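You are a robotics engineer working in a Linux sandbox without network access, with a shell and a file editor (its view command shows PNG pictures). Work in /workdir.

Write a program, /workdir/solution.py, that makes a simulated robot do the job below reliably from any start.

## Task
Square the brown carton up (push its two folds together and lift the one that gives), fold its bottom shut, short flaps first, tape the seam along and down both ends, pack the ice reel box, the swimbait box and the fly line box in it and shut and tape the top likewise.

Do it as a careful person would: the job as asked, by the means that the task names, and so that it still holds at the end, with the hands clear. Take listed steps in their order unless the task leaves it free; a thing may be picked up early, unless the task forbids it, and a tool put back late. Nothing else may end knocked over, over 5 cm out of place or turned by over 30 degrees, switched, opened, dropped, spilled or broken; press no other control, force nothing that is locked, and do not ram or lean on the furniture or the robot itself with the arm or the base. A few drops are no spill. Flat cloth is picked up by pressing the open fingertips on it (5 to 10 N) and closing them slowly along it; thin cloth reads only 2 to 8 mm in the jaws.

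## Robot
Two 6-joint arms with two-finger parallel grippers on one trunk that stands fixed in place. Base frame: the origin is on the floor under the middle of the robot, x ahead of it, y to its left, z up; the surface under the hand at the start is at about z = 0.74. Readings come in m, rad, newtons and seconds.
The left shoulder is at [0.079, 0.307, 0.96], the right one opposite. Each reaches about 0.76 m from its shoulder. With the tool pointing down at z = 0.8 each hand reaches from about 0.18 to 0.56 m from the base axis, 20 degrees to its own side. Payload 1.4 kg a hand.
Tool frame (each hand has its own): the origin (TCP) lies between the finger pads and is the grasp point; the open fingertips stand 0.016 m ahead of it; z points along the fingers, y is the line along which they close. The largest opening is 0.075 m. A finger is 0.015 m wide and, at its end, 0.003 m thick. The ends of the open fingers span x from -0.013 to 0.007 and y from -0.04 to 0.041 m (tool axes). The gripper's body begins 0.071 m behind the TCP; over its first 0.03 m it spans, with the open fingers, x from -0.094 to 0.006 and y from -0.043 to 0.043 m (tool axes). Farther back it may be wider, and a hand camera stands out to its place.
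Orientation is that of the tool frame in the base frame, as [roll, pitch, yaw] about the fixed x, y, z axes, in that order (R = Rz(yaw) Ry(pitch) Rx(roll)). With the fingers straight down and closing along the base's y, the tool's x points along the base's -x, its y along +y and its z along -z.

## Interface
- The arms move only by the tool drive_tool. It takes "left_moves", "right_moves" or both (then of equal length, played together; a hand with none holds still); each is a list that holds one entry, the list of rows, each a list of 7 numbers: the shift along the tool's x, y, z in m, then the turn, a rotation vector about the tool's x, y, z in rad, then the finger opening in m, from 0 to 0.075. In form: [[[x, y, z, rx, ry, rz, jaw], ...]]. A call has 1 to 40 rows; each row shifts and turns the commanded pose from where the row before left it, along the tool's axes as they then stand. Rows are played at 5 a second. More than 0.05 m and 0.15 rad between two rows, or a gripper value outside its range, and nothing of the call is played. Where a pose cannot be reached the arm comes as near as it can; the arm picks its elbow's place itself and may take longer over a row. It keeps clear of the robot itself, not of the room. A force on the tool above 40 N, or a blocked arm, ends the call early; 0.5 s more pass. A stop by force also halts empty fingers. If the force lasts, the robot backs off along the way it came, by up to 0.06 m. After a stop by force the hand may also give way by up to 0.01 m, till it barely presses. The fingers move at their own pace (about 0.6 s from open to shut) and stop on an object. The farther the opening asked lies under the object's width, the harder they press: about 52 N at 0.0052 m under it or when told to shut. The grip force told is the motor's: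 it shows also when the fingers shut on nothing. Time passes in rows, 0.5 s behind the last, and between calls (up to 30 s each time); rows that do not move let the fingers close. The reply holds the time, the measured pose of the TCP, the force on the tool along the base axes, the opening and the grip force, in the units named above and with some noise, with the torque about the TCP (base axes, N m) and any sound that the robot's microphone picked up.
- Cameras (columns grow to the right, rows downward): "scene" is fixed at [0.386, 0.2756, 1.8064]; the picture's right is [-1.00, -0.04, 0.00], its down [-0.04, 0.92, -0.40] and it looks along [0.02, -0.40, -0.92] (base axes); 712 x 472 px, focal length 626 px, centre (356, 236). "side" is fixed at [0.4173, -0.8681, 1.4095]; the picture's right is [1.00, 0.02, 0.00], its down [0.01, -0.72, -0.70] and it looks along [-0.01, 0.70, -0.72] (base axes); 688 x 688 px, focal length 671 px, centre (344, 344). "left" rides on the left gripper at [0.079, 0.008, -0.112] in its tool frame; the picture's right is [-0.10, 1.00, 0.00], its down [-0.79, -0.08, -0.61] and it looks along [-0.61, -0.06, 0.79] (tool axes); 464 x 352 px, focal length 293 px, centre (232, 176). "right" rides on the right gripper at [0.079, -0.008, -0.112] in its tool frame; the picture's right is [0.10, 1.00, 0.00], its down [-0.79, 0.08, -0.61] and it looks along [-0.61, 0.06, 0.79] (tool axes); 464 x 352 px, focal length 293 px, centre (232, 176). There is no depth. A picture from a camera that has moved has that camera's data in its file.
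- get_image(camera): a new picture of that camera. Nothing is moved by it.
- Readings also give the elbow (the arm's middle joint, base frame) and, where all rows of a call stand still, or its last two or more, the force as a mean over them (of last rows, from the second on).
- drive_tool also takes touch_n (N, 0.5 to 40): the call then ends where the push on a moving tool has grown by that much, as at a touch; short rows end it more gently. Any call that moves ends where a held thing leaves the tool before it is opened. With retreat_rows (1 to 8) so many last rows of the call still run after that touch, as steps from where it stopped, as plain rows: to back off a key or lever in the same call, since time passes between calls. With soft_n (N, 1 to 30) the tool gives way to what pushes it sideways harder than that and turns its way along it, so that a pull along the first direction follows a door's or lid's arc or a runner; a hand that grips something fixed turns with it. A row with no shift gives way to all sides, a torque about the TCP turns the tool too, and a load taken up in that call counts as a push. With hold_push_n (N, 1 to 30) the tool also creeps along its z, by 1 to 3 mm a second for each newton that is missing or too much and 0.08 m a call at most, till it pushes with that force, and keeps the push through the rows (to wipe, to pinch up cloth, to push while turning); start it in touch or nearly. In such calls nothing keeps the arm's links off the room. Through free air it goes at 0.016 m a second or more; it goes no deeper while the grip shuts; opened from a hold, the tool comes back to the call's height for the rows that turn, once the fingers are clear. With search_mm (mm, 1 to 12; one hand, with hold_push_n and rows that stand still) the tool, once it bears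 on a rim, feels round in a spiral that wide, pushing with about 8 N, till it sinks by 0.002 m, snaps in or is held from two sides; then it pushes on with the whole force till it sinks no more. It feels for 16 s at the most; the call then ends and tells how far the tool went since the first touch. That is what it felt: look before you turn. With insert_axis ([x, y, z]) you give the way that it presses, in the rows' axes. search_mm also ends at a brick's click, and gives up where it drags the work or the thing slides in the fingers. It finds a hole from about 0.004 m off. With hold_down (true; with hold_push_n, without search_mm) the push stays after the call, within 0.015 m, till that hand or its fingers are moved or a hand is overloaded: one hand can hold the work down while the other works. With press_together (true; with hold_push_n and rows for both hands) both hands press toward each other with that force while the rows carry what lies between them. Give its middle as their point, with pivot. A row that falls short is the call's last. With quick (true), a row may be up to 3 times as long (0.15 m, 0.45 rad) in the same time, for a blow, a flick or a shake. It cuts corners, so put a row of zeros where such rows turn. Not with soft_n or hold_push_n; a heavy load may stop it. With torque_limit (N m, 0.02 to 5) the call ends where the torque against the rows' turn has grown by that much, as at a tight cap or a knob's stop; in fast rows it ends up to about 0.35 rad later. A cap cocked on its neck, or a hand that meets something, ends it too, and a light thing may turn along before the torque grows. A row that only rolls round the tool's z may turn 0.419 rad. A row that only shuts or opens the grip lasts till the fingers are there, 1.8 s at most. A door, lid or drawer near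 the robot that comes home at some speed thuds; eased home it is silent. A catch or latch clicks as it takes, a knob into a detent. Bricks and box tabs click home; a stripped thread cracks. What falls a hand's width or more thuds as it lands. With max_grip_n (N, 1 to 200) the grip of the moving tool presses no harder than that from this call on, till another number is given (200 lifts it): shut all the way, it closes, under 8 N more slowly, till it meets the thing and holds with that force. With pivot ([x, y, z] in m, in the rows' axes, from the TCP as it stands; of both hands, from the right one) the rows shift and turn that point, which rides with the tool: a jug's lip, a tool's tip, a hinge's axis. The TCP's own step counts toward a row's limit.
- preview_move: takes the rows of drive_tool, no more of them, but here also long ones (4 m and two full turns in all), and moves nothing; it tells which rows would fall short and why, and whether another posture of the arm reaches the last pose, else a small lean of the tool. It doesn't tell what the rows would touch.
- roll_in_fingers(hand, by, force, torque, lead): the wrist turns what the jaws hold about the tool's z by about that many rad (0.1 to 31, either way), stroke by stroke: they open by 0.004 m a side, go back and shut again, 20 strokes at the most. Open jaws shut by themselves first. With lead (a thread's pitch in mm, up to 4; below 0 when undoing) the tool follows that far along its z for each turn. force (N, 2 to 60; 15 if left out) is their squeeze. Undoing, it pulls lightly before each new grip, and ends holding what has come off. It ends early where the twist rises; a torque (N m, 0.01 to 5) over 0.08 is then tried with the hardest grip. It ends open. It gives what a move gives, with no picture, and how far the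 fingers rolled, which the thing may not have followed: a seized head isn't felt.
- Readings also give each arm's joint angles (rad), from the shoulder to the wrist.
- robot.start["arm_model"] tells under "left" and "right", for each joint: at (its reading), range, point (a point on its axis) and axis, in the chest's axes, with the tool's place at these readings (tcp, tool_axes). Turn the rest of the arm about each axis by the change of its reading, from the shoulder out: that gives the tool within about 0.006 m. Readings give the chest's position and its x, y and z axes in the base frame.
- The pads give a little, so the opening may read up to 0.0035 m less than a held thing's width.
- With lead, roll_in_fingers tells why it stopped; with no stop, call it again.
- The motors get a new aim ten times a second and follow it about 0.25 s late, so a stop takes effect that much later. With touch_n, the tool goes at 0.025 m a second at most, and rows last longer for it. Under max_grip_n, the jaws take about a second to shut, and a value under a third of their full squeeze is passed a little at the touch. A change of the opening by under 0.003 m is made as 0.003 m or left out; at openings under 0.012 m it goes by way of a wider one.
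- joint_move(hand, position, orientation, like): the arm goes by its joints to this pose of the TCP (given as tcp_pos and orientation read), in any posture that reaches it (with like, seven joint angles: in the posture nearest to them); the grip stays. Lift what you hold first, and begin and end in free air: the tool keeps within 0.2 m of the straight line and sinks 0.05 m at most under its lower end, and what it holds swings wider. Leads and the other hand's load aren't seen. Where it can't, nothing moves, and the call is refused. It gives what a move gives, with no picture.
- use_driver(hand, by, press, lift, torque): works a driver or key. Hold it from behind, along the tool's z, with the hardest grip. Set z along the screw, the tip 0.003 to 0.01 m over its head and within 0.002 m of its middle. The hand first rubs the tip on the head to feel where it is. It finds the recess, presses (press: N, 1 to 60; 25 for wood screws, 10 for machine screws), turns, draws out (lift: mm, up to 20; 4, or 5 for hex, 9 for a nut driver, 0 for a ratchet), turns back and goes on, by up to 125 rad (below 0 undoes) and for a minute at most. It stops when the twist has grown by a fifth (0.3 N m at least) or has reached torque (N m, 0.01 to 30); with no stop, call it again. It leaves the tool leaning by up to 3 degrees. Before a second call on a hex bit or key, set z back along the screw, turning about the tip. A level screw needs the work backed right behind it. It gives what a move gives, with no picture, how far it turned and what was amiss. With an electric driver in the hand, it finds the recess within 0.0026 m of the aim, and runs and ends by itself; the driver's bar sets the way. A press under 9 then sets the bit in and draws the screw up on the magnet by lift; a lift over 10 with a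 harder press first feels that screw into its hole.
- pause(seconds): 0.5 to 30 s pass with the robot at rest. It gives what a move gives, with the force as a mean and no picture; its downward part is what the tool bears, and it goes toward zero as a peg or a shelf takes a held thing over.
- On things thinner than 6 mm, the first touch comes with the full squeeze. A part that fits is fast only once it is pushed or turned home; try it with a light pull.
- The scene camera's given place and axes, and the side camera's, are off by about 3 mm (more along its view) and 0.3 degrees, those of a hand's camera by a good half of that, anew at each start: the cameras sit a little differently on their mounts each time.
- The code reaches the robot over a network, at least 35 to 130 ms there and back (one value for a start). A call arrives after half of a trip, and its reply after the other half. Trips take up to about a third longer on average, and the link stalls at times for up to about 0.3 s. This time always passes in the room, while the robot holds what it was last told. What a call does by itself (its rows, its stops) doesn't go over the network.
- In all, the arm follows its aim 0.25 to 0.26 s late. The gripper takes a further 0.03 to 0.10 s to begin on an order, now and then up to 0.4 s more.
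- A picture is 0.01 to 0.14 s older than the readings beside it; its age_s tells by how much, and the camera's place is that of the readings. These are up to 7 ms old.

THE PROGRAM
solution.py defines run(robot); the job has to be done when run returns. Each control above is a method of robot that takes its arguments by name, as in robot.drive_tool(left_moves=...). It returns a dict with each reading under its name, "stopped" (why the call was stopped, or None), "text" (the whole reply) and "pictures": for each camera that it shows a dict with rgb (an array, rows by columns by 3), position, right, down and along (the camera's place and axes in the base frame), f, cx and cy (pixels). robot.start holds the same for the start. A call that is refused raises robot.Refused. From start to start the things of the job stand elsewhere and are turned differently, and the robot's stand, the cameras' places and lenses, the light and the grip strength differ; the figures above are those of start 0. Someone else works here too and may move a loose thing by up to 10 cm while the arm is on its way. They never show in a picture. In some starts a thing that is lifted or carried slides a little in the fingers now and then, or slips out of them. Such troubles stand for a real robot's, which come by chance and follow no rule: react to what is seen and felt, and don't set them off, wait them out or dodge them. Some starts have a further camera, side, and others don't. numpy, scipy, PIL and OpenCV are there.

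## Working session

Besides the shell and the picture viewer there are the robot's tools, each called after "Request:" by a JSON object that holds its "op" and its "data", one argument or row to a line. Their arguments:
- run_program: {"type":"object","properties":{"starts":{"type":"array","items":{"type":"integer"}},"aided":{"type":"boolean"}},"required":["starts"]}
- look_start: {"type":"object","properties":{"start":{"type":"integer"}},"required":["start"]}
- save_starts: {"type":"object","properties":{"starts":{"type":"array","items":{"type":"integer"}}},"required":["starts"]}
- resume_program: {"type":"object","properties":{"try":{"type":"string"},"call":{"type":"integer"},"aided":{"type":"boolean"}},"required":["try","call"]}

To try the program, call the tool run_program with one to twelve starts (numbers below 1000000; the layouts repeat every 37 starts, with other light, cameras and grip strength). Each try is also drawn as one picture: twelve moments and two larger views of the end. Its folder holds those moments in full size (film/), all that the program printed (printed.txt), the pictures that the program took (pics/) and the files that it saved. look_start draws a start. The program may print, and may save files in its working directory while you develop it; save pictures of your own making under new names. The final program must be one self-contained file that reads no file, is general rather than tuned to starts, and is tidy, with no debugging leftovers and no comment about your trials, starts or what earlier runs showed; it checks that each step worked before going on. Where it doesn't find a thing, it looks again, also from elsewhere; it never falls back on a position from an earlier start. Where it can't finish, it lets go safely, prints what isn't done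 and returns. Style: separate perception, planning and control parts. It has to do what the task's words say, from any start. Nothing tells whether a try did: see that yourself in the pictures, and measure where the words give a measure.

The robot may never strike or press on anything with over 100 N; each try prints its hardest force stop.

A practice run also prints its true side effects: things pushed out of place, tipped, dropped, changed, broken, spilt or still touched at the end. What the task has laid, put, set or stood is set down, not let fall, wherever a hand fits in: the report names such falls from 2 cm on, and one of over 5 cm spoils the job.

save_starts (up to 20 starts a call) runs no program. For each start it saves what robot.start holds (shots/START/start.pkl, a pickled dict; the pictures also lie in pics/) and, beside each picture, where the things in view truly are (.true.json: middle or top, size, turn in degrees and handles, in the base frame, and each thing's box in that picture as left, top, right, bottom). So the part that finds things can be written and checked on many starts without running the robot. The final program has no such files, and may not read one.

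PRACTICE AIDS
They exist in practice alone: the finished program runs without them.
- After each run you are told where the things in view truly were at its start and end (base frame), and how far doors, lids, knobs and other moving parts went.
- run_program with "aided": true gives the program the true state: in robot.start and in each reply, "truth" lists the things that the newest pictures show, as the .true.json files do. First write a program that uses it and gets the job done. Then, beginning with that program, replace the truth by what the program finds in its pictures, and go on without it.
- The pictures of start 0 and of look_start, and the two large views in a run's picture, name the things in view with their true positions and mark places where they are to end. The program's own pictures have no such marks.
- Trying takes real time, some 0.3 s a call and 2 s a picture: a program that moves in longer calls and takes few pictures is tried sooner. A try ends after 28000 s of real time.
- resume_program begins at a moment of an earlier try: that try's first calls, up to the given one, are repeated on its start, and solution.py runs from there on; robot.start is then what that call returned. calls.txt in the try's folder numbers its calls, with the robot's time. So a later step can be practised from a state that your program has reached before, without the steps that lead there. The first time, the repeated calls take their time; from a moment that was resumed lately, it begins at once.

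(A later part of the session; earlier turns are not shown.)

```bash
cd /workdir; c() { cut -c1-230 | sed 's/ w[0-9?]* b .*//'; }; awk '/===== 9/,0' runs/080_start3/log.txt | grep -v "   fit\|   find" | c | grep -v "recover\|inspect_flaps\|clear_hands.*travel\|LOC leaf" | head -75
```

```text
[346 614s] ===== 9 packing the ice reel box real=801
[347 621s] approach:2555>travel | l[0.333 0.073 0.962] e[0. 2. 1.] 0.6d F[-1. -0.  1.] g30 
[350 621s] LOC brown carton (0.413,0.016,0.800,-84) ['sc', 'si', 'le'] err[-0.3 -0.9  8.2] -0.3d lean1.9 up[0. 3. 2. 2.] 
[351 623s] clasp:2668 | l[0.336 0.018 0.902] e[-0.  1.  2.] 0.8d F[0. 1. 1.] g30
[352 625s] fingers left 2.5mm 52.0N
[353 628s] pinch_carry:2681 | l[0.336 0.027 0.902] e[ 1. -1.  1.] 1.1d F[ 0. -0. -1.] g2 f2:ftf-3
[354 628s] pinch_carry:2682 | l[0.336 0.027 0.901] e[ 1. -0.  2.] 1.0d F[ 1. -0.  0.] g2 f1:ftf-3
[355 630s] fingers left 29.6mm 0.1N
[356 631s] pinch_carry:2685 | l[0.299 0.064 0.961] e[-0.  0.  0.] 0.7d F[ 1.  0. -1.] g30
[359 635s] inspect:2401>travel | l[0.281 0.165 1.036] e[ 2. -0.  0.] 1.0d F[ 1. -1.  1.] g30 
[362 635s] LOC brown carton (0.394,0.072,0.800,-45) ['le', 'sc', 'si'] err[-3.1 -0.6  8.2] -0.3d lean2.6 up[1. 3. 3. 2.] 
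[363 645s] approach:2555>travel | l[0.392 0.299 0.829] e[2. 1. 0.] 0.6d F[-2. -1.  1.] g75 
[366 645s] LOC ice reel box (0.390,0.301,0.760,-106) ['sc', 'si', 'le'] err[-1.9  4.2  0. ] +0.0d tilt0 
[367 646s] take:2571 | l[0.391 0.302 0.774] e[1. 1. 1.] 0.4d F[-0. -1.  1.] g75
[368 649s] fingers left 55.9mm 9.6N
[369 650s] take:2577 | l[0.392 0.302 0.795] e[ 2.  1. -3.] 0.4d F[ 1. -1. -2.] g56 held[ 4. -2.  2.]
[370 652s] set_down:2589>travel | l[0.393 0.325 0.796] e[ 3.  1. -3.] 0.3d F[-2.  0. -1.] g56 held[ 1. -2.  1.] 
[371 653s] set_down:2590 | l[0.392 0.325 0.773] e[2. 0. 1.] 0.2d F[0. 2. 3.] g56 H0:table-0 held[ 1. -1.  0.]
[372 656s] fingers left 75.0mm 0.1N
[373 657s] set_down:2594 | l[0.391 0.326 0.825] e[ 1.  1. -3.] 0.2d F[0. 1. 0.] g75
[376 657s] LOC ice reel box (0.389,0.322,0.760,-136) ['sc', 'si', 'le'] err[-3.  -0.5  0. ] -0.0d tilt0 
[377 659s] approach:2555>travel | l[0.396 0.329 0.826] e[ 1.  0. -2.] 0.8d F[ 2. -0. -0.] g75 
[380 659s] LOC ice reel box (0.390,0.323,0.760,-136) ['sc', 'si', 'le'] err[-2.2  0.   0. ] +0.1d tilt0 
[381 660s] take:2571 | l[0.398 0.329 0.774] e[ 2. -0.  1.] 0.8d F[1. 0. 1.] g75
[382 664s] fingers left 55.9mm 10.8N
[383 665s] take:2577 | l[0.398 0.328 0.794] e[ 2. -0. -4.] 0.6d F[-0.  0. -2.] g56 held[ 0. -1.  0.]
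[384 670s] approach:2555>travel | l[0.407 0.075 0.979] e[-1.  0. -2.] 1.2d F[ 1. -1. -1.] g56 held[-2. -0.  1.] 
[387 670s] LOC brown carton (0.396,0.071,0.800,-45) ['sc', 'si', 'le'] err[-1.2 -1.5  8.2] -0.3d lean2.1 up[2. 2. 3. 6.] 
[390 670s] LOAD ice reel box [-0.007  0.     0.016] [-0.089 -0.    -0.996] err[ 0.3 -0.3 -2.9] 
PRINT trying again: the arms find no way to pack the ice reel box
[391 671s] withdraw:2290 | l[0.406 0.076 0.976] e[-1.  1. -3.] 0.8d F[ 2. -1. -2.] g56 held[-1. -1. -3.]
[392 673s] withdraw:2293 | l[0.376 0.107 1.015] e[ 2.  0. -2.] 0.4d F[ 1. -1. -1.] g56 held[-2. -1. -2.]
[393 678s] set_down:2589>travel | l[0.396 0.328 0.8  ] e[ 1.  1. -1.] 0.6d F[-0. -0. -1.] g56 held[ 2. -2. -4.] 
[394 679s] set_down:2590 | l[0.396 0.328 0.775] e[ 1.  0. -1.] 0.5d F[-0.  0. -1.] g56 H2:table-2 held[ 2. -2. -4.]
[395 680s] fingers left 75.0mm 0.0N
[396 682s] set_down:2594 | l[0.396 0.328 0.828] e[ 1.  0. -3.] 0.5d F[1. 1. 0.] g75
[399 682s] LOC ice reel box (0.389,0.321,0.760,-136) ['sc', 'si', 'le'] err[-2.6  0.9 -0. ] -0.4d tilt0 
[404 689s] LOC brown carton (0.395,0.069,0.800,-45) ['sc', 'si'] err[-2.3 -3.2  8.2] -0.2d lean2.3 up[2. 2. 2. 0.] 
[413 697s] LOC brown carton (0.395,0.071,0.800,-45) ['ri', 'le', 'sc', 'si'] err[-2.3 -1.5  8.2] -0.5d lean2.7 up[2. 2. 2. 1.] 
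[413 697s] FLAPS (0.395,0.071,0.800,-45) err[-2.1 -1.6  8.2] -0.4d lean2.3 up[14.  1.  2.  0.] 
[413 697s] LOC tape gun (0.528,-0.473,0.769,47) ['sc', 'si'] err[ 0.4 -0.4  0. ] +1.3d tilt0 (stale)
[413 697s] LOC ice reel box (0.390,0.318,0.760,-136) ['sc', 'si'] err[-2.4 -1.8 -0. ] -0.1d tilt0 
[413 697s] LOC fly line box (0.742,0.188,0.757,152) ['sc', 'si'] err[-1.4 -1.4  0.5] -0.0d tilt0 
[413 697s] LOC swimbait box (0.549,0.290,0.755,26) ['sc', 'si'] err[-2.  -2.2  0. ] +0.6d tilt0 
PRINT trying again: there is no place from which to pack the ice reel box
[418 722s] LOC brown carton (0.395,0.068,0.800,-45) ['sc', 'si'] err[-1.7 -4.1  8.2] -0.1d lean1.8 up[13.  2.  2.  0.] 
[427 730s] LOC brown carton (0.395,0.071,0.800,-45) ['ri', 'le', 'sc', 'si'] err[-2.4 -1.8  8.2] -0.3d lean2.2 up[14.  1.  2.  1.] 
[427 730s] FLAPS (0.395,0.071,0.800,-45) err[-2.2 -2.   8.2] -0.2d lean2.4 up[ 14. 120.   2.   0.] 
[427 730s] LOC tape gun (0.528,-0.473,0.769,47) ['sc', 'si'] err[ 0.3 -0.2  0. ] +1.4d tilt0 (stale)
[427 730s] LOC ice reel box (0.390,0.318,0.760,-136) ['sc', 'si'] err[-2.4 -1.7 -0. ] -0.4d tilt0 
[427 730s] LOC fly line box (0.742,0.188,0.757,152) ['sc', 'si'] err[-1.4 -1.4  0.5] +0.0d tilt0 
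[427 730s] LOC swimbait box (0.549,0.290,0.755,26) ['sc', 'si'] err[-2.2 -2.3  0. ] +0.7d tilt0 
[428 736s] approach:2555>travel | l[0.408 0.156 0.964] e[-3. -0.  2.] 0.8d F[ 2.  0. -0.] g30 
[429 737s] approach:2555>travel | l[0.411 0.157 0.963] e[0. 0. 1.] 0.3d F[-0.  1.  0.] g30 
[432 737s] LOC brown carton (0.397,0.070,0.800,-45) ['sc', 'si', 'le'] err[-0.1 -2.8  8.2] -0.2d lean2.2 up[ 18. 120.   2.   0.] 
[433 741s] clasp:2668 | l[0.44  0.133 0.903] e[-0.  1.  2.] 0.3d F[-0. -1.  1.] g30
[434 742s] fingers left 2.7mm 51.5N
[435 745s] pinch_carry:2681 | l[0.449 0.091 0.904] e[2. 1. 1.] 0.7d F[-1.  1. -1.] g2 f2:btf-5
[436 746s] pinch_carry:2682 | l[0.449 0.091 0.903] e[2. 1. 1.] 0.7d F[1. 1. 1.] g2 f1:btf-4
[437 747s] fingers left 29.6mm 0.0N
[438 748s] pinch_carry:2685 | l[0.427 0.116 0.961] e[ 2. -1. -1.] 0.7d F[ 0. -0. -1.] g30
[441 752s] inspect:2401>travel | l[0.375 0.233 0.84 ] e[ 0. -0.  1.] 0.9d F[0. 1. 1.] g30 
[444 752s] LOC brown carton (0.396,0.035,0.800,-53) ['le', 'sc', 'si'] err[-2.  -4.   8.2] +0.1d lean1.9 up[ 14. 120.   2.   1.] 
[445 760s] approach:2555>travel | l[0.385 0.314 0.827] e[-1.  0. -0.] 0.2d F[ 2. -0. -1.] g75 
[448 760s] LOC ice reel box (0.391,0.322,0.760,-136) ['sc', 'si', 'le'] err[-0.6  1.5 -0. ] -0.5d tilt0 
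[449 761s] take:2571 | l[0.387 0.317 0.776] e[ 0. -0.  4.] 0.5d F[-2.  0.  0.] g75
[450 764s] fingers left 55.9mm 10.9N
[451 765s] take:2577 | l[0.388 0.318 0.797] e[ 1.  1. -0.] 0.2d F[-0.  1. -2.] g56 held[ 2. -1.  2.]
[452 770s] approach:2555>travel | l[0.401 0.045 0.979] e[-1. -2. -2.] 0.6d F[ 1. -2. -1.] g56 held[-1.  1.  4.] 
[455 770s] LOC brown carton (0.399,0.036,0.800,-54) ['sc', 'si', 'le'] err[-0.4 -1.3  8.2] -0.6d lean0.9 up[ 14. 120.   4.   5.] 
[458 770s] LOAD ice reel box [0.007 0.    0.018] [-0.181 -0.    -0.984] err[ 0.5  0.8 -1.8] 
[459 773s] put_in:2909>travel | l[0.403 0.046 0.983] e[-0. -2. -3.] 0.6d F[ 1. -1. -1.] g56 held[-1. -1. -2.] 
[460 776s] put_in:2911 | l[0.415 0.058 0.855] e[-0.  0.  1.] 0.7d F[-0.  0. -1.] g56 held[-1. -0. -3.]
[461 778s] put_in:2912 | l[0.417 0.058 0.799] e[1. 1. 0.] 0.4d F[-0.  0. -1.] g56 P16:rtf-1 held[-1. -0. -3.]
[462 780s]    MOVED ice reel box [0.424, 0.055, 0.785] -54.0 -> [0.425, 0.059, 0.766] -54.0 3
```

```bash
cd /workdir; c() { cut -c1-200 | sed 's/ w[0-9?]* b .*//'; }; awk '/===== 10/,0' runs/080_start3/log.txt | grep -v "   fit\|   find" | c | grep -E "PRINT|put_in|LOAD|pull|MOVED|FOUND|FLAPS|take:" | head -42; grep -B3 -A3 "passed its limit" runs/080_start19/log.txt | grep -v "   fit" | cut -c1-260 | head -8
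```

```text
[470 793s] take:2571 | l[0.707 0.208 0.764] e[1. 1. 3.] 1.0d F[-2. -1.  1.] g75
[472 797s] take:2577 | l[0.707 0.208 0.783] e[ 0.  0. -3.] 0.6d F[ 0. -0. -1.] g51 held[ 3. -1.  2.]
[484 810s] take:2571 | l[0.436 0.38  0.769] e[1. 1. 2.] 0.5d F[-1. -0.  1.] g75
PRINT trying again: stopped in row 2 (left hand): the held thing left the tool; the commanded pose is now the measured one
[506 836s] FLAPS (0.386,0.047,0.800,-53) err[-1.6 -3.1  8.2] -0.3d lean2.8 up[ 12. 120.   2.   0.] 
[511 846s] take:2571 | l[0.434 0.378 0.768] e[-0. -2.  1.] 0.4d F[-0.  0.  0.] g75
[513 850s] take:2577 | l[0.433 0.379 0.789] e[-1. -1. -2.] 0.1d F[ 0.  0. -1.] g51 held[-0. -1.  1.]
[520 855s] LOAD fly line box [0.008 0.    0.014] [-0.26  -0.    -0.966] err[-0.1 -0.7 -2.7] 
[521 858s] put_in:2909>travel | l[0.371 0.044 0.979] e[ 0. -0. -0.] 0.3d F[-1.  1. -1.] g51 held[-1. -1. -3.] 
[522 861s] put_in:2911 | l[0.359 0.034 0.849] e[ 1. -0.  2.] 0.2d F[1. 1. 0.] g51 held[-0.  1. -3.]
[524 865s] put_in:2917 | l[0.372 0.044 0.979] e[ 1. -1. -0.] 1.3d F[-2.  1. -1.] g51 held[-0. -1. -2.]
PRINT trying again: stopped in row 5 (left hand): the force on the tool changed by as much as was asked; the commanded pose now lies on the row's line, as far along as the tool got
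[547 893s] FLAPS (0.386,0.048,0.800,-53) err[-1.7 -3.   8.2] -0.3d lean2.8 up[ 12. 120.   2.   0.] 
[553 904s] take:2571 | l[0.434 0.375 0.768] e[-2.  1.  1.] 0.1d F[-0. -0.  0.] g75
[555 909s] take:2577 | l[0.434 0.376 0.789] e[-1.  2. -3.] 0.4d F[-1.  1. -1.] g51 held[-3. -2.  1.]
[562 913s] LOAD fly line box [0.01  0.    0.013] [-0.253 -0.    -0.968] err[ 0.5  0.2 -3.2] 
[563 916s] put_in:2909>travel | l[0.369 0.047 0.975] e[-0.  2. -2.] 0.5d F[-1.  0. -1.] g51 held[-0.  2. -3.] 
[564 919s] put_in:2911 | l[0.355 0.039 0.846] e[-1.  4.  1.] 0.4d F[ 1.  0. -0.] g51 held[-0.  1. -3.]
[566 924s]    MOVED ice reel box [0.425, 0.059, 0.766] -54.0 -> [0.428, 0.056, 0.766] -54.0 3
[566 924s] put_in:2917 | l[0.371 0.043 0.978] e[ 2. -1.  1.] 1.3d F[-1.  1. -2.] g51 held[-1. -1. -3.]
PRINT trying again: stopped in row 8 (left hand): the force on the tool changed by as much as was asked; the commanded pose now lies on the row's line, as far along as the tool got
[589 952s] FLAPS (0.389,0.045,0.800,-53) err[-1.5 -2.1  8.2] -0.0d lean2.9 up[ 12. 114.   2.   0.] 
[594 962s] take:2571 | l[0.437 0.369 0.769] e[-2.  2.  1.] 1.1d F[0. 1. 0.] g75
[596 966s] take:2577 | l[0.437 0.37  0.789] e[-2.  3. -3.] 1.0d F[ 0.  0. -2.] g51 held[-4. -2.  2.]
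[603 970s] LOAD fly line box [0.009 0.    0.015] [-0.166  0.    -0.986] err[ 0.5 -0.5 -3.2] 
[604 973s] put_in:2909>travel | l[0.377 0.043 0.981] e[ 2.  3. -1.] 0.8d F[ 1. -0. -1.] g51 held[-0.  1. -3.] 
[605 976s] put_in:2911 | l[0.365 0.033 0.851] e[3. 3. 1.] 0.6d F[-0.  0. -0.] g51 held[-0.  1. -4.]
[607 982s]    MOVED ice reel box [0.428, 0.056, 0.766] -54.0 -> [0.432, 0.051, 0.766] -54.0 3
[607 982s] put_in:2917 | l[0.376 0.04  0.982] e[ 2.  0. -0.] 1.7d F[-2.  2. -1.] g51 held[-2. -1. -3.]
PRINT trying again: stopped in row 9 (left hand): the force on the tool changed by as much as was asked; the commanded pose now lies on the row's line, as far along as the tool got
[630 1009s] FLAPS (0.394,0.039,0.800,-53) err[-1.1 -3.   8.2] -0.3d lean2.9 up[ 13. 110.   2.   0.] 
[636 1021s] take:2571 | l[0.443 0.361 0.768] e[2. 0. 1.] 0.4d F[-0. -0.  1.] g75
[638 1025s] take:2577 | l[0.442 0.361 0.789] e[ 1.  1. -3.] 0.4d F[ 0. -0. -2.] g51 held[ 1. -2.  1.]
[645 1030s] LOAD fly line box [0.006 0.    0.013] [-0.259 -0.001 -0.966] err[ 0.1 -0.  -2.9] 
[646 1033s] put_in:2909>travel | l[0.381 0.035 0.974] e[ 1.  1. -5.] 0.9d F[ 2. -1. -0.] g51 held[-1. -1. -3.] 
[647 1036s] put_in:2911 | l[0.368 0.026 0.845] e[ 1.  2. -3.] 0.8d F[ 0.  1. -1.] g51 held[-0.  2. -4.]
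[649 1041s]    MOVED ice reel box [0.432, 0.05, 0.766] -54.0 -> [0.438, 0.044, 0.766] -53.0 3
[649 1041s] put_in:2917 | l[0.381 0.033 0.979] e[ 1. -1.  0.] 1.7d F[-1.  2. -2.] g51 held[-1. -1. -3.]
PRINT trying again: stopped in row 8 (left hand): the force on the tool changed by as much as was asked; the commanded pose now lies on the row's line, as far along as the tool got
[672 1069s] FLAPS (0.400,0.032,0.800,-52) err[-0.7 -3.2  8.2] -0.2d lean3.2 up[ 13. 106.   2.   0.] 
PRINT FAILED 10 packing the fly line box Stuck('too many attempts have failed') achieve:2517<pack:2895<do:2521<run:3097
[56 122s] square:2648 | l[0.438 0.068 0.748] e[-1. -3. 12.] 2.7d F[ 2.  4. 12.] g0 f2:lw-1 f0:table-7 | r[ 0.381 -0.132  0.918] e[-0. -4.  0.] 1.5d F[-2. -2.  2.] g75 f1:rw-4 f1:bw-1 w88 b 0 -0 0 0 t 0 -0 0 0 @0.409,-0.049,0.743 y-106 t1
[57 123s] square:2649 | r[ 0.385 -0.117  0.916] e[ 5. 19. 23.] 6.8d F[ 1.  0. 25.] g74 f1:rw-2 w97 b 0 -0 0 0 t 0 -0 0 0 @0.409,-0.049,0.743 y-106 t1
[58 126s] square:2650 | l[0.461 0.144 0.868] e[ 0. -1. -2.] 0.4d F[-0.  0. -1.] g0 w97 b 0 -0 0 0 t 0 -0 0 0 @0.409,-0.049,0.742 y-106 t0
[59 131s]    ! ['stopped in row 24 (right hand): the force on the tool passed its limit at 40 N (the readings are from after the stop); the commanded pose is now the measured one']
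PRINT trying again: stopped in row 24 (right hand): the force on the tool passed its limit at 40 N (the readings are from after the stop); the commanded pose is now the measured one
[60 134s] clear_hands:2535>travel | l[0.265 0.438 0.96 ] e[-2. -3. -0.] 1.2d F[1. 1. 0.] g0 
[61 138s] clear_hands:2535>travel | r[ 0.197 -0.51   1.12 ] e[3. 1. 0.] 0.8d F[ 0. -1.  0.] g75 
```

```bash
cd /workdir; c() { cut -c1-200 | sed 's/ w[0-9?]* b .*//'; }; awk '/===== 14/,0' runs/080_start4/log.txt | grep -v "   fit" | c | grep -v "LOC brown\|LOC leaf\|FLAPS\|inspect_flaps" | sed -n 8,40p; grep -h "PRINT" runs/080_start13/log.txt | head -3; grep -B4 "no way to tape" runs/080_start13/log.txt | c
```

```text
PRINT trying again: stopped in row 5 (right hand): the held thing left the tool; the commanded pose is now the measured one
[664 1166s] clear_hands:2535>travel | l[0.269 0.439 0.96 ] e[ 3. -2. -0.] 0.4d F[ 0.  0. -1.] g0 
[665 1170s] clear_hands:2535>travel | r[ 0.306 -0.349  1.12 ] e[1. 0. 0.] 0.6d F[ 0.  0. -1.] g0 
[674 1179s]    MOVED fly line box [0.409, -0.223, 0.763] 139.0 -> [0.41, -0.232, 0.763] 145.0 3
[676 1179s]    find tape gun 104 104 1.00 2
[676 1179s] FOUND tape gun (0.436,-0.641,0.769,51) err[3.8 2.2 0. ] +0.2d tilt0 
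PRINT trying again: the right arm finds no free way
[677 1193s] clear_hands:2535>travel | l[0.263 0.442 0.963] e[-3.  1.  3.] 0.3d F[0. 1. 0.] g0 
[678 1194s] clear_hands:2535>travel | l[0.266 0.441 0.96 ] e[-1. -1. -0.] 0.3d F[-2.  0. -1.] g0 
[679 1198s] clear_hands:2535>travel | r[ 0.308 -0.349  1.12 ] e[3. 0. 0.] 0.5d F[-0. -0. -1.] g0 
[691 1208s] LOC tape gun (0.436,-0.640,0.769,51) ['sc', 'si'] err[4.2 2.7 0. ] +0.2d tilt0 
PRINT trying again: the right arm finds no free way
[692 1220s] clear_hands:2535>travel | l[0.264 0.436 0.961] e[-3. -5.  0.] 1.2d F[0. 0. 0.] g0 
[693 1222s] clear_hands:2535>travel | l[0.265 0.443 0.961] e[-1.  2.  1.] 0.2d F[-0.  1.  0.] g0 
[694 1226s] clear_hands:2535>travel | r[ 0.308 -0.348  1.12 ] e[ 3.  2. -0.] 0.4d F[ 0. -0. -1.] g0 
[705 1234s] LOC tape gun (0.436,-0.641,0.769,51) ['sc', 'si'] err[4.1 2.5 0. ] +0.2d tilt0 
PRINT trying again: the right arm finds no free way
[706 1247s] clear_hands:2535>travel | l[0.264 0.441 0.959] e[-2.  0. -1.] 0.3d F[ 0. -0. -1.] g0 
[707 1252s] clear_hands:2535>travel | r[ 0.306 -0.349  1.121] e[1. 1. 1.] 0.3d F[-0. -0.  1.] g0 
[719 1262s]    find brown carton 372 606 0.61 4
[719 1262s]    find brown carton 372 606 0.61 4
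[719 1262s] LOC tape gun (0.436,-0.640,0.769,51) ['sc', 'si'] err[4.1 2.6 0. ] +0.2d tilt0 (stale)
PRINT trying again: the right arm finds no free way
[720 1278s] clear_hands:2535>travel | l[0.264 0.439 0.962] e[-2. -2.  2.] 1.4d F[0. 0. 0.] g0 
[721 1283s] clear_hands:2535>travel | r[ 0.305 -0.348  1.117] e[ 0.  2. -3.] 0.4d F[-1. -1. -1.] g0 
[732 1292s]    find brown carton 384 619 0.62 4
[732 1292s]    find brown carton 384 619 0.62 4
[732 1292s] LOC tape gun (0.436,-0.640,0.769,51) ['sc', 'si'] err[4.1 2.6 0. ] +0.2d tilt0 (stale)
PRINT trying again: the right arm finds no free way
[733 1308s] clear_hands:2535>travel | l[0.266 0.438 0.962] e[-1. -4.  2.] 1.1d F[1. 0. 0.] g0 
[734 1313s] clear_hands:2535>travel | r[ 0.305 -0.35   1.121] e[ 0. -1.  1.] 0.5d F[-0.  0. -1.] g0 
[746 1323s]    find brown carton 381 615 0.62 4
[746 1323s]    find brown carton 381 615 0.62 4
PRINT trying again: the ice reel box is not where it was
PRINT trying again: the arms find no way to tape the seam
PRINT trying again: stopped in row 7 (left hand): the held thing left the tool; the commanded pose is now the measured one
[345 638s] inspect_load:2408>travel | l[ 0.443 -0.122  1.09 ] e[ 4. -2. -2.] 0.8d F[-0.  0. -0.] g30 
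[346 639s] inspect_load:2408>travel | l[ 0.44  -0.119  1.092] e[ 1.  1. -0.] 0.4d F[ 2. -1. -0.] g30 
[350 639s]    fit tape gun 47 126 0.37
[350 639s] LOAD tape gun [-0.045 -0.017 -0.003] [ 0.173  0.    -0.985] err[ 2.4 -3.6 21. ] handle[ 3.6 -1.7 35. ] 
PRINT trying again: the arms find no way to tape the seam
```

```bash
cd /workdir; wc -l src/*; cat src/70_job*
```

```text
   123 src/10_geometry.py
    91 src/20_arm.py
   200 src/22_shapes.py
   116 src/25_clearance.py
   204 src/30_vision.py
   320 src/32_finding.py
   151 src/40_scene.py
    80 src/42_plan_looks.py
   118 src/43_plan_flat.py
   186 src/44_plan_flaps.py
   112 src/45_plan_carry.py
   138 src/46_plan_items.py
    74 src/47_plan_gun.py
   124 src/48_plan_tape.py
    89 src/49_plan_places.py
   169 src/60_rig.py
   181 src/62_lookout.py
   463 src/70_job.py
  2939 total
# ----------------------------------------------------------------------------------------------
# Control: the job, step by step
# ----------------------------------------------------------------------------------------------

class Job:
    def __init__(self, robot):
        self.scene = Scene()
        self.rig = Rig(robot, self.scene)
        self.lookout = Lookout(self.rig)
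        self.squaring_place = self.squaring_worth = self.gun_home = self.taken_from = None
        self.gun_taken, self.taped, self.packed, self.setbacks = False, False, {}, 0

    def steps(self):
        return [("finding the things", self.survey),
                ("making room", self.make_room),
                ("laying the carton straight", self.lay_straight),
                ("squaring the carton up", self.square_up),
                ("standing the carton bottom up", self.stand_up),
                ("folding the bottom's short flaps", self.shut_shorts),
                ("folding the bottom's long flaps", self.shut_longs),
                ("taping the bottom", self.seal),
                ("turning the carton over", self.turn_over),
                *[("packing the " + name, functools.partial(self.pack, name)) for name in PACKING],
                ("folding the top's short flaps", self.shut_shorts),
                ("folding the top's long flaps", self.shut_longs),
                ("taping the top", self.seal),
                ("putting the tape gun back", self.return_gun)]

    def achieve(self, done, act, attempts=4):
        """Act until a check is passed; after a mishap, back out and take stock before going on."""
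        for attempt in range(attempts):
            try:
                if done():
                    return
                act()
            except Mishap as mishap:
                print("trying again:", mishap)
                self.setbacks += isinstance(mishap, NoWay)
                self.recover(closely=attempt > 0 or not isinstance(mishap, Moved))
        if not done():
            raise Stuck("too many attempts have failed")

    def do(self, step):
        self.setbacks = 0
        step()

    def clear_hands(self):
        """Back out of the work, lay down what is held and draw the arms back."""
        rig = self.rig
        for _ in range(3):
            with contextlib.suppress(Mishap):
                for hand in HANDS:
                    rig.withdraw(hand)
                for hand, (name, _) in list(rig.held.items()):
                    if name == GUN:
                        self.lay_gun(self.taken_from)
                    else:
                        self.set_down(hand, self.taken_from)
                return rig.rest(*HANDS)

    def recover(self, closely):
        self.clear_hands()
        views, fallen = self.lookout.views(), self.rig.fallen
        with contextlib.suppress(Mishap):
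            self.lookout.relocate_carton(views, closely)
            for name in [GUN, *ITEMS]:
                if name in fallen and name in ITEMS and self.lookout.sees_inside("left", name):
                    self.note_packed(name)
                elif name in fallen:
                    self.lookout.find_anew(name, views)
                elif name in self.scene.things:
                    self.lookout.locate(name, views)
                fallen.discard(name)

    def approach(self, name, goals, opening=None):
        """Bring hands to poses near a thing and look again. Gives the small shift that the new look asks for."""
        before = self.scene.things[name].frame
        for hand, goal in goals.items():
            self.rig.travel(hand, goal, opening[hand] if isinstance(opening, dict) else opening)
        now = self.lookout.locate(name, self.lookout.views(*goals)).frame
        distance, angle = gap(before, now)
        if distance > 0.015 or angle > 6 * DEG:
            raise Moved(f"the {name} is not where it was")
        return now @ inverse(before)

    def survey(self):
        self.lookout.survey()
        self.gun_home = self.scene.things[GUN].frame

    # Boxes

    def take(self, name, hand, grip):
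        rig, box = self.rig, self.scene.things[name]
        tool = self.approach(name, {hand: shifted(box.frame @ grip, HOVER * Z)}, OPEN) @ box.frame @ grip
        rig.follow({hand: [shifted(tool, 0.03 * Z), tool]}, 0.08)
        rig.set_fingers(hand, 0, force=12, rows=6)
        if abs(rig.gap(hand) - width_in(box, grip) + 0.002) > 0.006:
            rig.set_fingers(hand, OPEN)
            raise Mishap(f"the grip has missed the {name}")
        rig.held[hand], self.taken_from = (name, grip), tool @ inverse(grip)
        rig.follow({hand: [shifted(tool, 0.025 * Z)]}, 0.08)

    def transfer(self, name, goals):
        try:
            hand, grip, goal = plan_transfer(self.scene, name, goals)
        except Mishap:
            return self.pull(name)
        self.take(name, hand, grip)
        self.set_down(hand, goal)

    def set_down(self, hand, goal):
        rig, (name, grip) = self.rig, self.rig.held[hand]
        rig.travel(hand, shifted(goal @ grip, 0.025 * Z))
        rig.follow({hand: [shifted(goal @ grip, -0.001 * Z)]}, 0.05)
        rig.release(hand)
        rig.set_fingers(hand, OPEN)
        self.scene.put(at(self.scene.things[name], goal))
        rig.follow({hand: [shifted(goal @ grip, HOVER * Z)]})
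        self.lookout.locate(name, self.lookout.views(hand))

    def pull(self, name):
        stroke = plan_pull(self.scene, name)
        stroke = stroke.moved(self.approach(name, {stroke.hand: stroke.tools[0]}, 0))
        self.rig.play(stroke, speed=0.06)
        box = self.scene.things[name]
        self.scene.put(at(box, shifted(box.frame, stroke.tools[-1, :3, 3] - stroke.tools[0, :3, 3])))
        self.lookout.inspect(name, [stroke.hand])

    def make_room(self):
        scene = self.scene
        self.squaring_place, self.squaring_worth = plan_squaring_place(scene.without(*ITEMS))
        sweep = between(scene.carton.place() @ FLAT_MIDDLE, self.squaring_place @ FLAT_MIDDLE, np.linspace(0, 1, 6))
        packing = packing_places(scene.without(*ITEMS))[0]
        needed = [WORK_AREA, Block(packing, (0.26, 0.19, 0.3))] + [Block(frame, np.add(FLAT_SIZE, 0.04)) for frame in sweep]

        def is_clear(name):
            box = scene.things[name]
            return min(block.distance(apply(box.frame, box.solids[0].rim(0, 0.02))).min() for block in needed) > -0.012

        for name in sorted(ITEMS, key=lambda name: -scene.things[name].frame[1, 3]):
            self.achieve(lambda: is_clear(name), lambda: self.transfer(name, some(parking_spots(scene, name, needed), "for the " + name)))

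    # The flat carton

    def lay_straight(self):
        def lies_straight():
            place, enough = self.scene.carton.place(), min(0.15, 0.7 * self.squaring_worth)
            distance, angle = gap(place, self.squaring_place)
            return (distance < 0.012 and angle < 3 * DEG or squaring_worths(self.scene, place[None])[0] > enough
                    and stand_up_worth(self.scene, place) > enough)

        self.achieve(lies_straight, lambda: self.slide(lying(self.squaring_place, FLAT)), attempts=7)

    def slide(self, goal):
        strokes, reached = plan_slide(self.scene, goal)
        shift = self.approach(CARTON, {stroke.hand: stroke.tools[0] for stroke in strokes}, 0)
        self.rig.play(*[stroke.moved(shift) for stroke in strokes], speed=0.06)
        self.scene.put(at(self.scene.carton, shift @ reached))
        self.lookout.locate(CARTON, self.lookout.views(*HANDS))

    def square_up(self):
        self.achieve(lambda: abs(self.scene.carton.lean) < 12 * DEG, self.square)

    def square(self):
        rig, carton = self.rig, self.scene.carton
        squaring = Squaring(carton.place(), carton.lean + SHUT)
        self.approach(CARTON, squaring.beside(0.035), {"left": 0, "right": OPEN})
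        squaring.place = self.scene.carton.place()
        rig.follow({hand: [squaring.beside(0.015)[hand], tool] for hand, tool in squaring.beside(-0.006).items()}, 0.05)
        squaring.levels = {hand: np.clip(apply(rig.at(hand), point)[2] - TABLE, -0.006, 0.004)
                           for hand, point in (("left", TIP), ("right", PAD_EDGE))}
        rig.play(*squaring.lift(), speed=0.05)
        rig.follow({"right": [squaring.steady()]}, 0.04)
        rig.follow({"left": [squaring.prop(0.014, 0.01), squaring.prop(0.09, 0.12)]})
        rig.follow({"right": squaring.overbend()}, 0.04)
        rig.pause(8)
        rig.follow({"right": squaring.release()}, 0.06)
        self.scene.put(Carton(-5 * DEG, frame=lying(squaring.place, 85 * DEG)))
        self.lookout.inspect(CARTON, HANDS)

    # Moving the carton

    def stand_up(self):
        self.achieve(lambda: self.scene.carton.stands(), self.tip_up, attempts=6)

    def tip_up(self):
        if planned_worth(plan_stand_up, self.scene) < 2 * LEAST:
            self.squeeze_carry(lying_places(self.scene)[:12])
        self.pinch_carry(*plan_stand_up(self.scene)[1:])

    def clasp(self, clasp, shift):
        self.rig.follow({clasp.hand: shift @ clasp.tools}, 0.06)
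        self.rig.set_fingers(clasp.hand, clasp.shut, clasp.force, rows=5)
        if self.rig.gap(clasp.hand) < BOARD / 3:
            raise Mishap("the grip has missed the flap")

    def unclasp(self, clasp):
        self.rig.set_fingers(clasp.hand, min(max(clasp.opening, self.rig.gap(clasp.hand) + 0.02), OPEN), rows=3)

    def pinch_carry(self, hand, grip, hover, way):
        rig, carton = self.rig, self.scene.carton
        rig.make_way(hand, way @ grip)
        clasp = Clasp(hand, [carton.frame @ hover, carton.frame @ grip])
        self.clasp(clasp, self.approach(CARTON, {hand: clasp.tools[0]}, clasp.opening))
        rig.follow({hand: way[:-1] @ grip}, 0.08, 0.45)
        rig.follow({hand: way[-1:] @ grip}, 0.04)
        self.unclasp(clasp)
        self.scene.put(at(carton, way[-1]))
        rig.follow({hand: [way[-1] @ hover]})
        self.lookout.inspect(CARTON)

    def bring_to(self, places, distance=0.018, angle=6 * DEG):
        """Slide the standing carton to one of the first of these poses: by a free flap, or else by two walls.

        Where the arms have found no way at these, it goes closely to one of the others in turn.
        """
        if self.setbacks:
            places, distance, angle = places[[17 * (self.setbacks - 1) % len(places)]], 0.01, 4 * DEG
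        scene, goals = self.scene, self.scene.carton.resting(places[:12])

        def is_there():
            scene.put(scene.carton.like(goals[0]))
            distances, angles = gap(scene.carton.frame, goals)
            return np.any((distances < distance) & (angles < angle))

        def slide():
            try:
                plan = plan_pinch(scene, goals)[1:]
            except Mishap:
                return self.slide(goals[0])
            self.pinch_carry(*plan)

        with contextlib.suppress(Stuck):
            self.achieve(is_there, slide, attempts=3)

    def turn_over(self):
        self.scene.put(self.scene.carton.other_end())
        self.taped = False
        self.achieve(lambda: self.scene.carton.stands(), self.roll, attempts=6)

    def roll(self):
        self.bring_to(rolling_places(self.scene), 0.025, 8 * DEG)
        self.squeeze_carry(rolling_places(self.scene, 1)[:80:4])

    def squeeze_carry(self, goals):
        scene = self.scene
        _, strokes, goal = plan_squeeze(scene, goals)
        shift = self.approach(CARTON, {stroke.hand: stroke.tools[0] for stroke in strokes}, OPEN)
        self.rig.play(*[stroke.moved(shift) for stroke in strokes], speed=0.05, spin=0.3)
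        unmoved = scene.carton
        scene.put(at(unmoved, shift @ goal))
        self.lookout.inspect(CARTON, HANDS, unmoved)

    # Flaps

    def shut_shorts(self):
        def is_square():
            return abs(self.scene.carton.lean) < 4 * DEG + 0.2 * self.scene.carton.upper[:2].max()

        self.achieve(is_square, self.tuck)
        for index in SHORTS:
            self.achieve(lambda: self.scene.carton.upper[index] > FOLDED, lambda: self.fold(index))
            self.achieve(lambda: self.scene.carton.upper[index] > 82 * DEG, lambda: self.crease(index))

    def shut_longs(self):
        for index in LONGS:
            self.achieve(lambda: self.scene.carton.upper[index] > 35 * DEG, lambda: self.fold(index))

    def tuck(self):
        self.bring_to(taping_places(self.scene))
        rig, (clasps, ways) = self.rig, plan_tuck(self.scene)
        shift = self.approach(CARTON, {clasp.hand: clasp.tools[0] for clasp in clasps}, PINCH_OPENING)
        for clasp in clasps:
            self.clasp(clasp, shift)
        rig.follow({hand: shift @ way[:-3] for hand, way in ways.items()}, 0.04, 0.3)
        rig.pause(4)
        rig.follow({hand: shift @ way[-3:-1] for hand, way in ways.items()}, 0.04, 0.3)
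        for clasp in clasps:
            self.unclasp(clasp)
        rig.follow({hand: shift @ way[-1:] for hand, way in ways.items()}, 0.06)
        self.scene.put(self.scene.carton.changed(lean=0.3 * self.scene.carton.lean))
        self.lookout.inspect_flaps(clasps[0].hand, [0], SPRINGS_TO * TUCK)

    def fold(self, index):
        self.bring_to(taping_places(self.scene))
        rig, fold = self.rig, plan_fold(self.scene, index)
        shift = self.approach(CARTON, fold.comes, 0)
        rig.play(*[stroke.moved(shift) for stroke in fold.strokes], speed=0.04, spin=0.4)
        rig.pause(4)
        back = int(SPRINGS_TO * len(fold.strokes[0].tools))
        rig.follow({stroke.hand: shift @ [*stroke.tools[:back - 1:-1], fold.leaves[stroke.hand]] for stroke in fold.strokes}, 0.06)
        self.lookout.inspect_flaps(fold.strokes[0].hand, [index], SPRINGS_TO * BENDS[index])

    def crease(self, index):
        """Folded card springs back, so a short flap is pinched far down against its wall for a while."""
        self.bring_to(taping_places(self.scene))
        clasp = plan_straddle(self.scene, index)
        shift = self.approach(CARTON, {clasp.hand: clasp.tools[0]}, clasp.opening)
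        self.clasp(clasp, shift)
        self.rig.pause(9)
        self.unclasp(clasp)
        self.rig.follow({clasp.hand: shift @ clasp.tools[::-1]}, 0.08)
        self.lookout.inspect_flaps(clasp.hand, [index], SHUT)

    # The tape gun

    def take_gun(self, grip):
        rig, gun = self.rig, self.scene.things[GUN]
        tool = self.approach(GUN, {"right": shifted(gun.frame @ grip, GUN_HOVER * Z)}, GUN_OPENING) @ gun.frame @ grip
        rig.follow({"right": [shifted(tool, 0.03 * Z), tool]}, 0.08, still=1)
        rig.set_fingers("right", 0, rows=5)
        if abs(rig.gap("right") - width_in(gun, grip)) > 0.004:
            rig.set_fingers("right", GUN_OPENING)
            raise Mishap("the grip has missed the " + GUN)
        rig.held["right"], self.taken_from = (GUN, grip), tool @ inverse(grip)
        if not self.gun_taken:
            self.gun_home, self.gun_taken = self.taken_from, True
        rig.follow({"right": [tool, shifted(tool, 0.03 * Z)]}, 0.06)

    def lay_gun(self, goal):
        rig, tool = self.rig, goal @ self.rig.held["right"][1]
        rig.travel("right", shifted(tool, 0.03 * Z))
        rig.follow({"right": [tool]}, 0.04)
        rig.release("right")
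        rig.follow({"right": [tool]}, 0.04)
        rig.set_fingers("right", GUN_OPENING)
        self.scene.put(at(self.scene.things[GUN], goal))
        rig.follow({"right": [shifted(tool, GUN_HOVER * Z)]})
        if goal[2, 2] > 0.99:
            self.lookout.locate(GUN, self.lookout.views("right"))

    def shift_gun(self, goals):
        """Lay the gun down at one of these poses; one that has fallen over is righted first."""
        fallen_over = quarters_over(self.scene.things[GUN].frame) != 0
        grip, goal = plan_gun_shift(self.scene, righting_poses(self.scene) if fallen_over else goals)
        self.take_gun(grip)
        self.lay_gun(goal)
        if fallen_over:
            self.rig.rest("right")
            self.lookout.find_anew(GUN, [self.lookout.look_over("right", *goal[:2, 3])] + self.lookout.views())

    def fetch_gun(self, grip):
        """The grip for taping is mostly out of reach, so the gun is first laid down turned."""
        scene = self.scene
        self.achieve(lambda: gun_worth(scene, scene.things[GUN].frame, grip)[0] > 2 * LEAST,
                     lambda: self.shift_gun(gun_stands(scene, self.gun_home, grip)), attempts=7)
        self.take_gun(grip)

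    def return_gun(self):
        def is_home():
            distance, angle = gap(self.scene.things[GUN].frame, self.gun_home)
            return distance < 0.03 and angle < 18 * DEG

        self.achieve(is_home, lambda: self.shift_gun(gun_spots(self.scene, around(self.gun_home, 0.016, 12 * DEG), 0.003)[::5]),
                     attempts=7)
        self.rig.rest(*HANDS)

    # Taping

    def seal(self):
        self.achieve(lambda: self.taped, self.tape, attempts=5)

    def tape(self):
        self.shut_longs()
        self.bring_to(taping_places(self.scene))
        rig, taping = self.rig, Taping(self.scene)
        self.fetch_gun(taping.grip)
        rig.travel("right", shifted(taping.stroke("start").tools[0], 0.04 * Z))
        taping = Taping(self.scene, [self.lookout.inspect_load("right", from_aside=True)])
        rig.follow({"right": taping.stroke("start").tools[:1]}, 0.06)
        self.begin_strip(taping)
        self.end_strip(taping)
        self.taped = True
        self.lay_gun(self.taken_from)
        self.taped = self.lookout.inspect_tape()

    def roll_on(self, *strokes, **manner):
        """Lay tape, which is heard to come off the roll and must not be heard to part."""
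        self.rig.heard.clear()
        self.rig.play(*strokes, **manner)
        sounds = " ".join(self.rig.heard)
        if "rip" not in sounds or "snap" in sounds:
            raise Mishap("the tape has parted" if "rip" in sounds else "the tape has not taken hold")

    def begin_strip(self, taping):
        """The left hand shuts the long flaps and holds them till the tape is up one end and over the corner."""
        rig = self.rig
        self.approach(CARTON, {"left": taping.pressed(0, [OVER_FLAPS], [0]).tools[0]}, OPEN)
        for opening, height, push in ((OPEN, 0.04, 0), (0.06, 0.028, 5), (0.04, 0.013, 10), (HOLD_OPENING, 0, HOLD_PUSHES[0])):
            rig.openings["left"] = opening
            rig.play(taping.pressed(0, [height], [push]), speed=0.04, still=1)
        if taping.left_over_top(0, rig.at("left")) > 0.01:
            raise Mishap("the long flaps do not shut")
        self.scene.put(self.scene.carton.folded(range(4), SHUT))
        if self.lookout.read_flaps(self.lookout.views("left"), LONGS) < 60 * DEG:
            raise Mishap("a long flap has slipped past the fingers")
        leaving = taping.pressed(0, [0, OVER_FLAPS], [0, 0])
        self.roll_on(taping.stroke("start"), speed=0.035, still=2)
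        self.lookout.glance(CARTON, self.lookout.views("left"))
        self.roll_on(taping.stroke("corner"), speed=0.035)
        rig.play(leaving, speed=0.08)
        self.lookout.glance(CARTON, self.lookout.views("left"))
        rig.rest("left")

    def end_strip(self, taping):
        rig = self.rig
        self.roll_on(taping.stroke("seam"), speed=0.04)
        rig.travel("left", taping.pressed(1, [OVER_TOP], [0]).tools[0], HOLD_OPENING)
        self.lookout.glance(CARTON, self.lookout.views("left"))
        rig.play(taping.pressed(1, [0, 0], [0, HOLD_PUSHES[1]]), speed=0.05)
        self.roll_on(*taping.backed("end"), speed=0.03)
        rig.play(*taping.backed("cut"), speed=0.03, spin=0.25)
        rig.play(taping.pressed(1, [0, OVER_TOP], [0, 0]), speed=0.08)
        rig.rest("left")

    # Packing

    def pack(self, name):
        self.achieve(lambda: name in self.packed, lambda: self.put_in(name), attempts=6)

    def put_in(self, name):
        rig, scene = self.rig, self.scene
        self.bring_to(packing_places(scene), 0.025, 10 * DEG)
        level = FLOOR + (max(self.packed.values()) if len(self.packed) == 2 else 0)
        try:
            _, hand, grip, way = plan_packing(scene, name, level)
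        except Mishap:
            return self.transfer(name, some(packing_stands(scene, name, level), f"from which to pack the {name}"))
        self.take(name, hand, grip)
        self.approach(CARTON, {hand: way[0] @ grip})
        grip = self.lookout.inspect_load(hand)
        tools = plan_packing(scene, name, level, (hand, grip))[3] @ grip
        rig.travel(hand, tools[0])
        try:
            rig.follow({hand: tools[1:3]}, 0.06)
            if rig.follow({hand: tools[3:]}, 0.03, touch_n=10) and rig.at(hand)[2, 3] > tools[-1, 2, 3] + 0.008:
                raise Mishap("the hand has caught on the carton")
            rig.release(hand)
            rig.set_fingers(hand, rig.gap(hand) + 0.008)
        finally:
            rig.follow({hand: [tool for tool in tools[::-1] if tool[2, 3] > rig.at(hand)[2, 3]] or tools[:1]}, 0.08)
        if not self.lookout.sees_inside(hand, name):
            rig.fallen.add(name)
            raise Mishap(f"the {name} is not in the carton")
        self.note_packed(name)

    def note_packed(self, name):
        box = self.scene.things.pop(name)
        self.packed[name] = 2 * box.solids[0].half[np.abs(box.frame[2, :3]).argmax()]


def run(robot):
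    job = Job(robot)
    steps = job.steps()
    for index, (_, step) in enumerate(steps):
        try:
            job.do(step)
        except (Stuck, Mishap) as trouble:
            print(f"Giving up: {trouble}. Not done:", ", ".join(name for name, _ in steps[index:]) + ".")
            with contextlib.suppress(Stuck):
                job.clear_hands()
            return
    print("The carton is packed and taped shut.")
```

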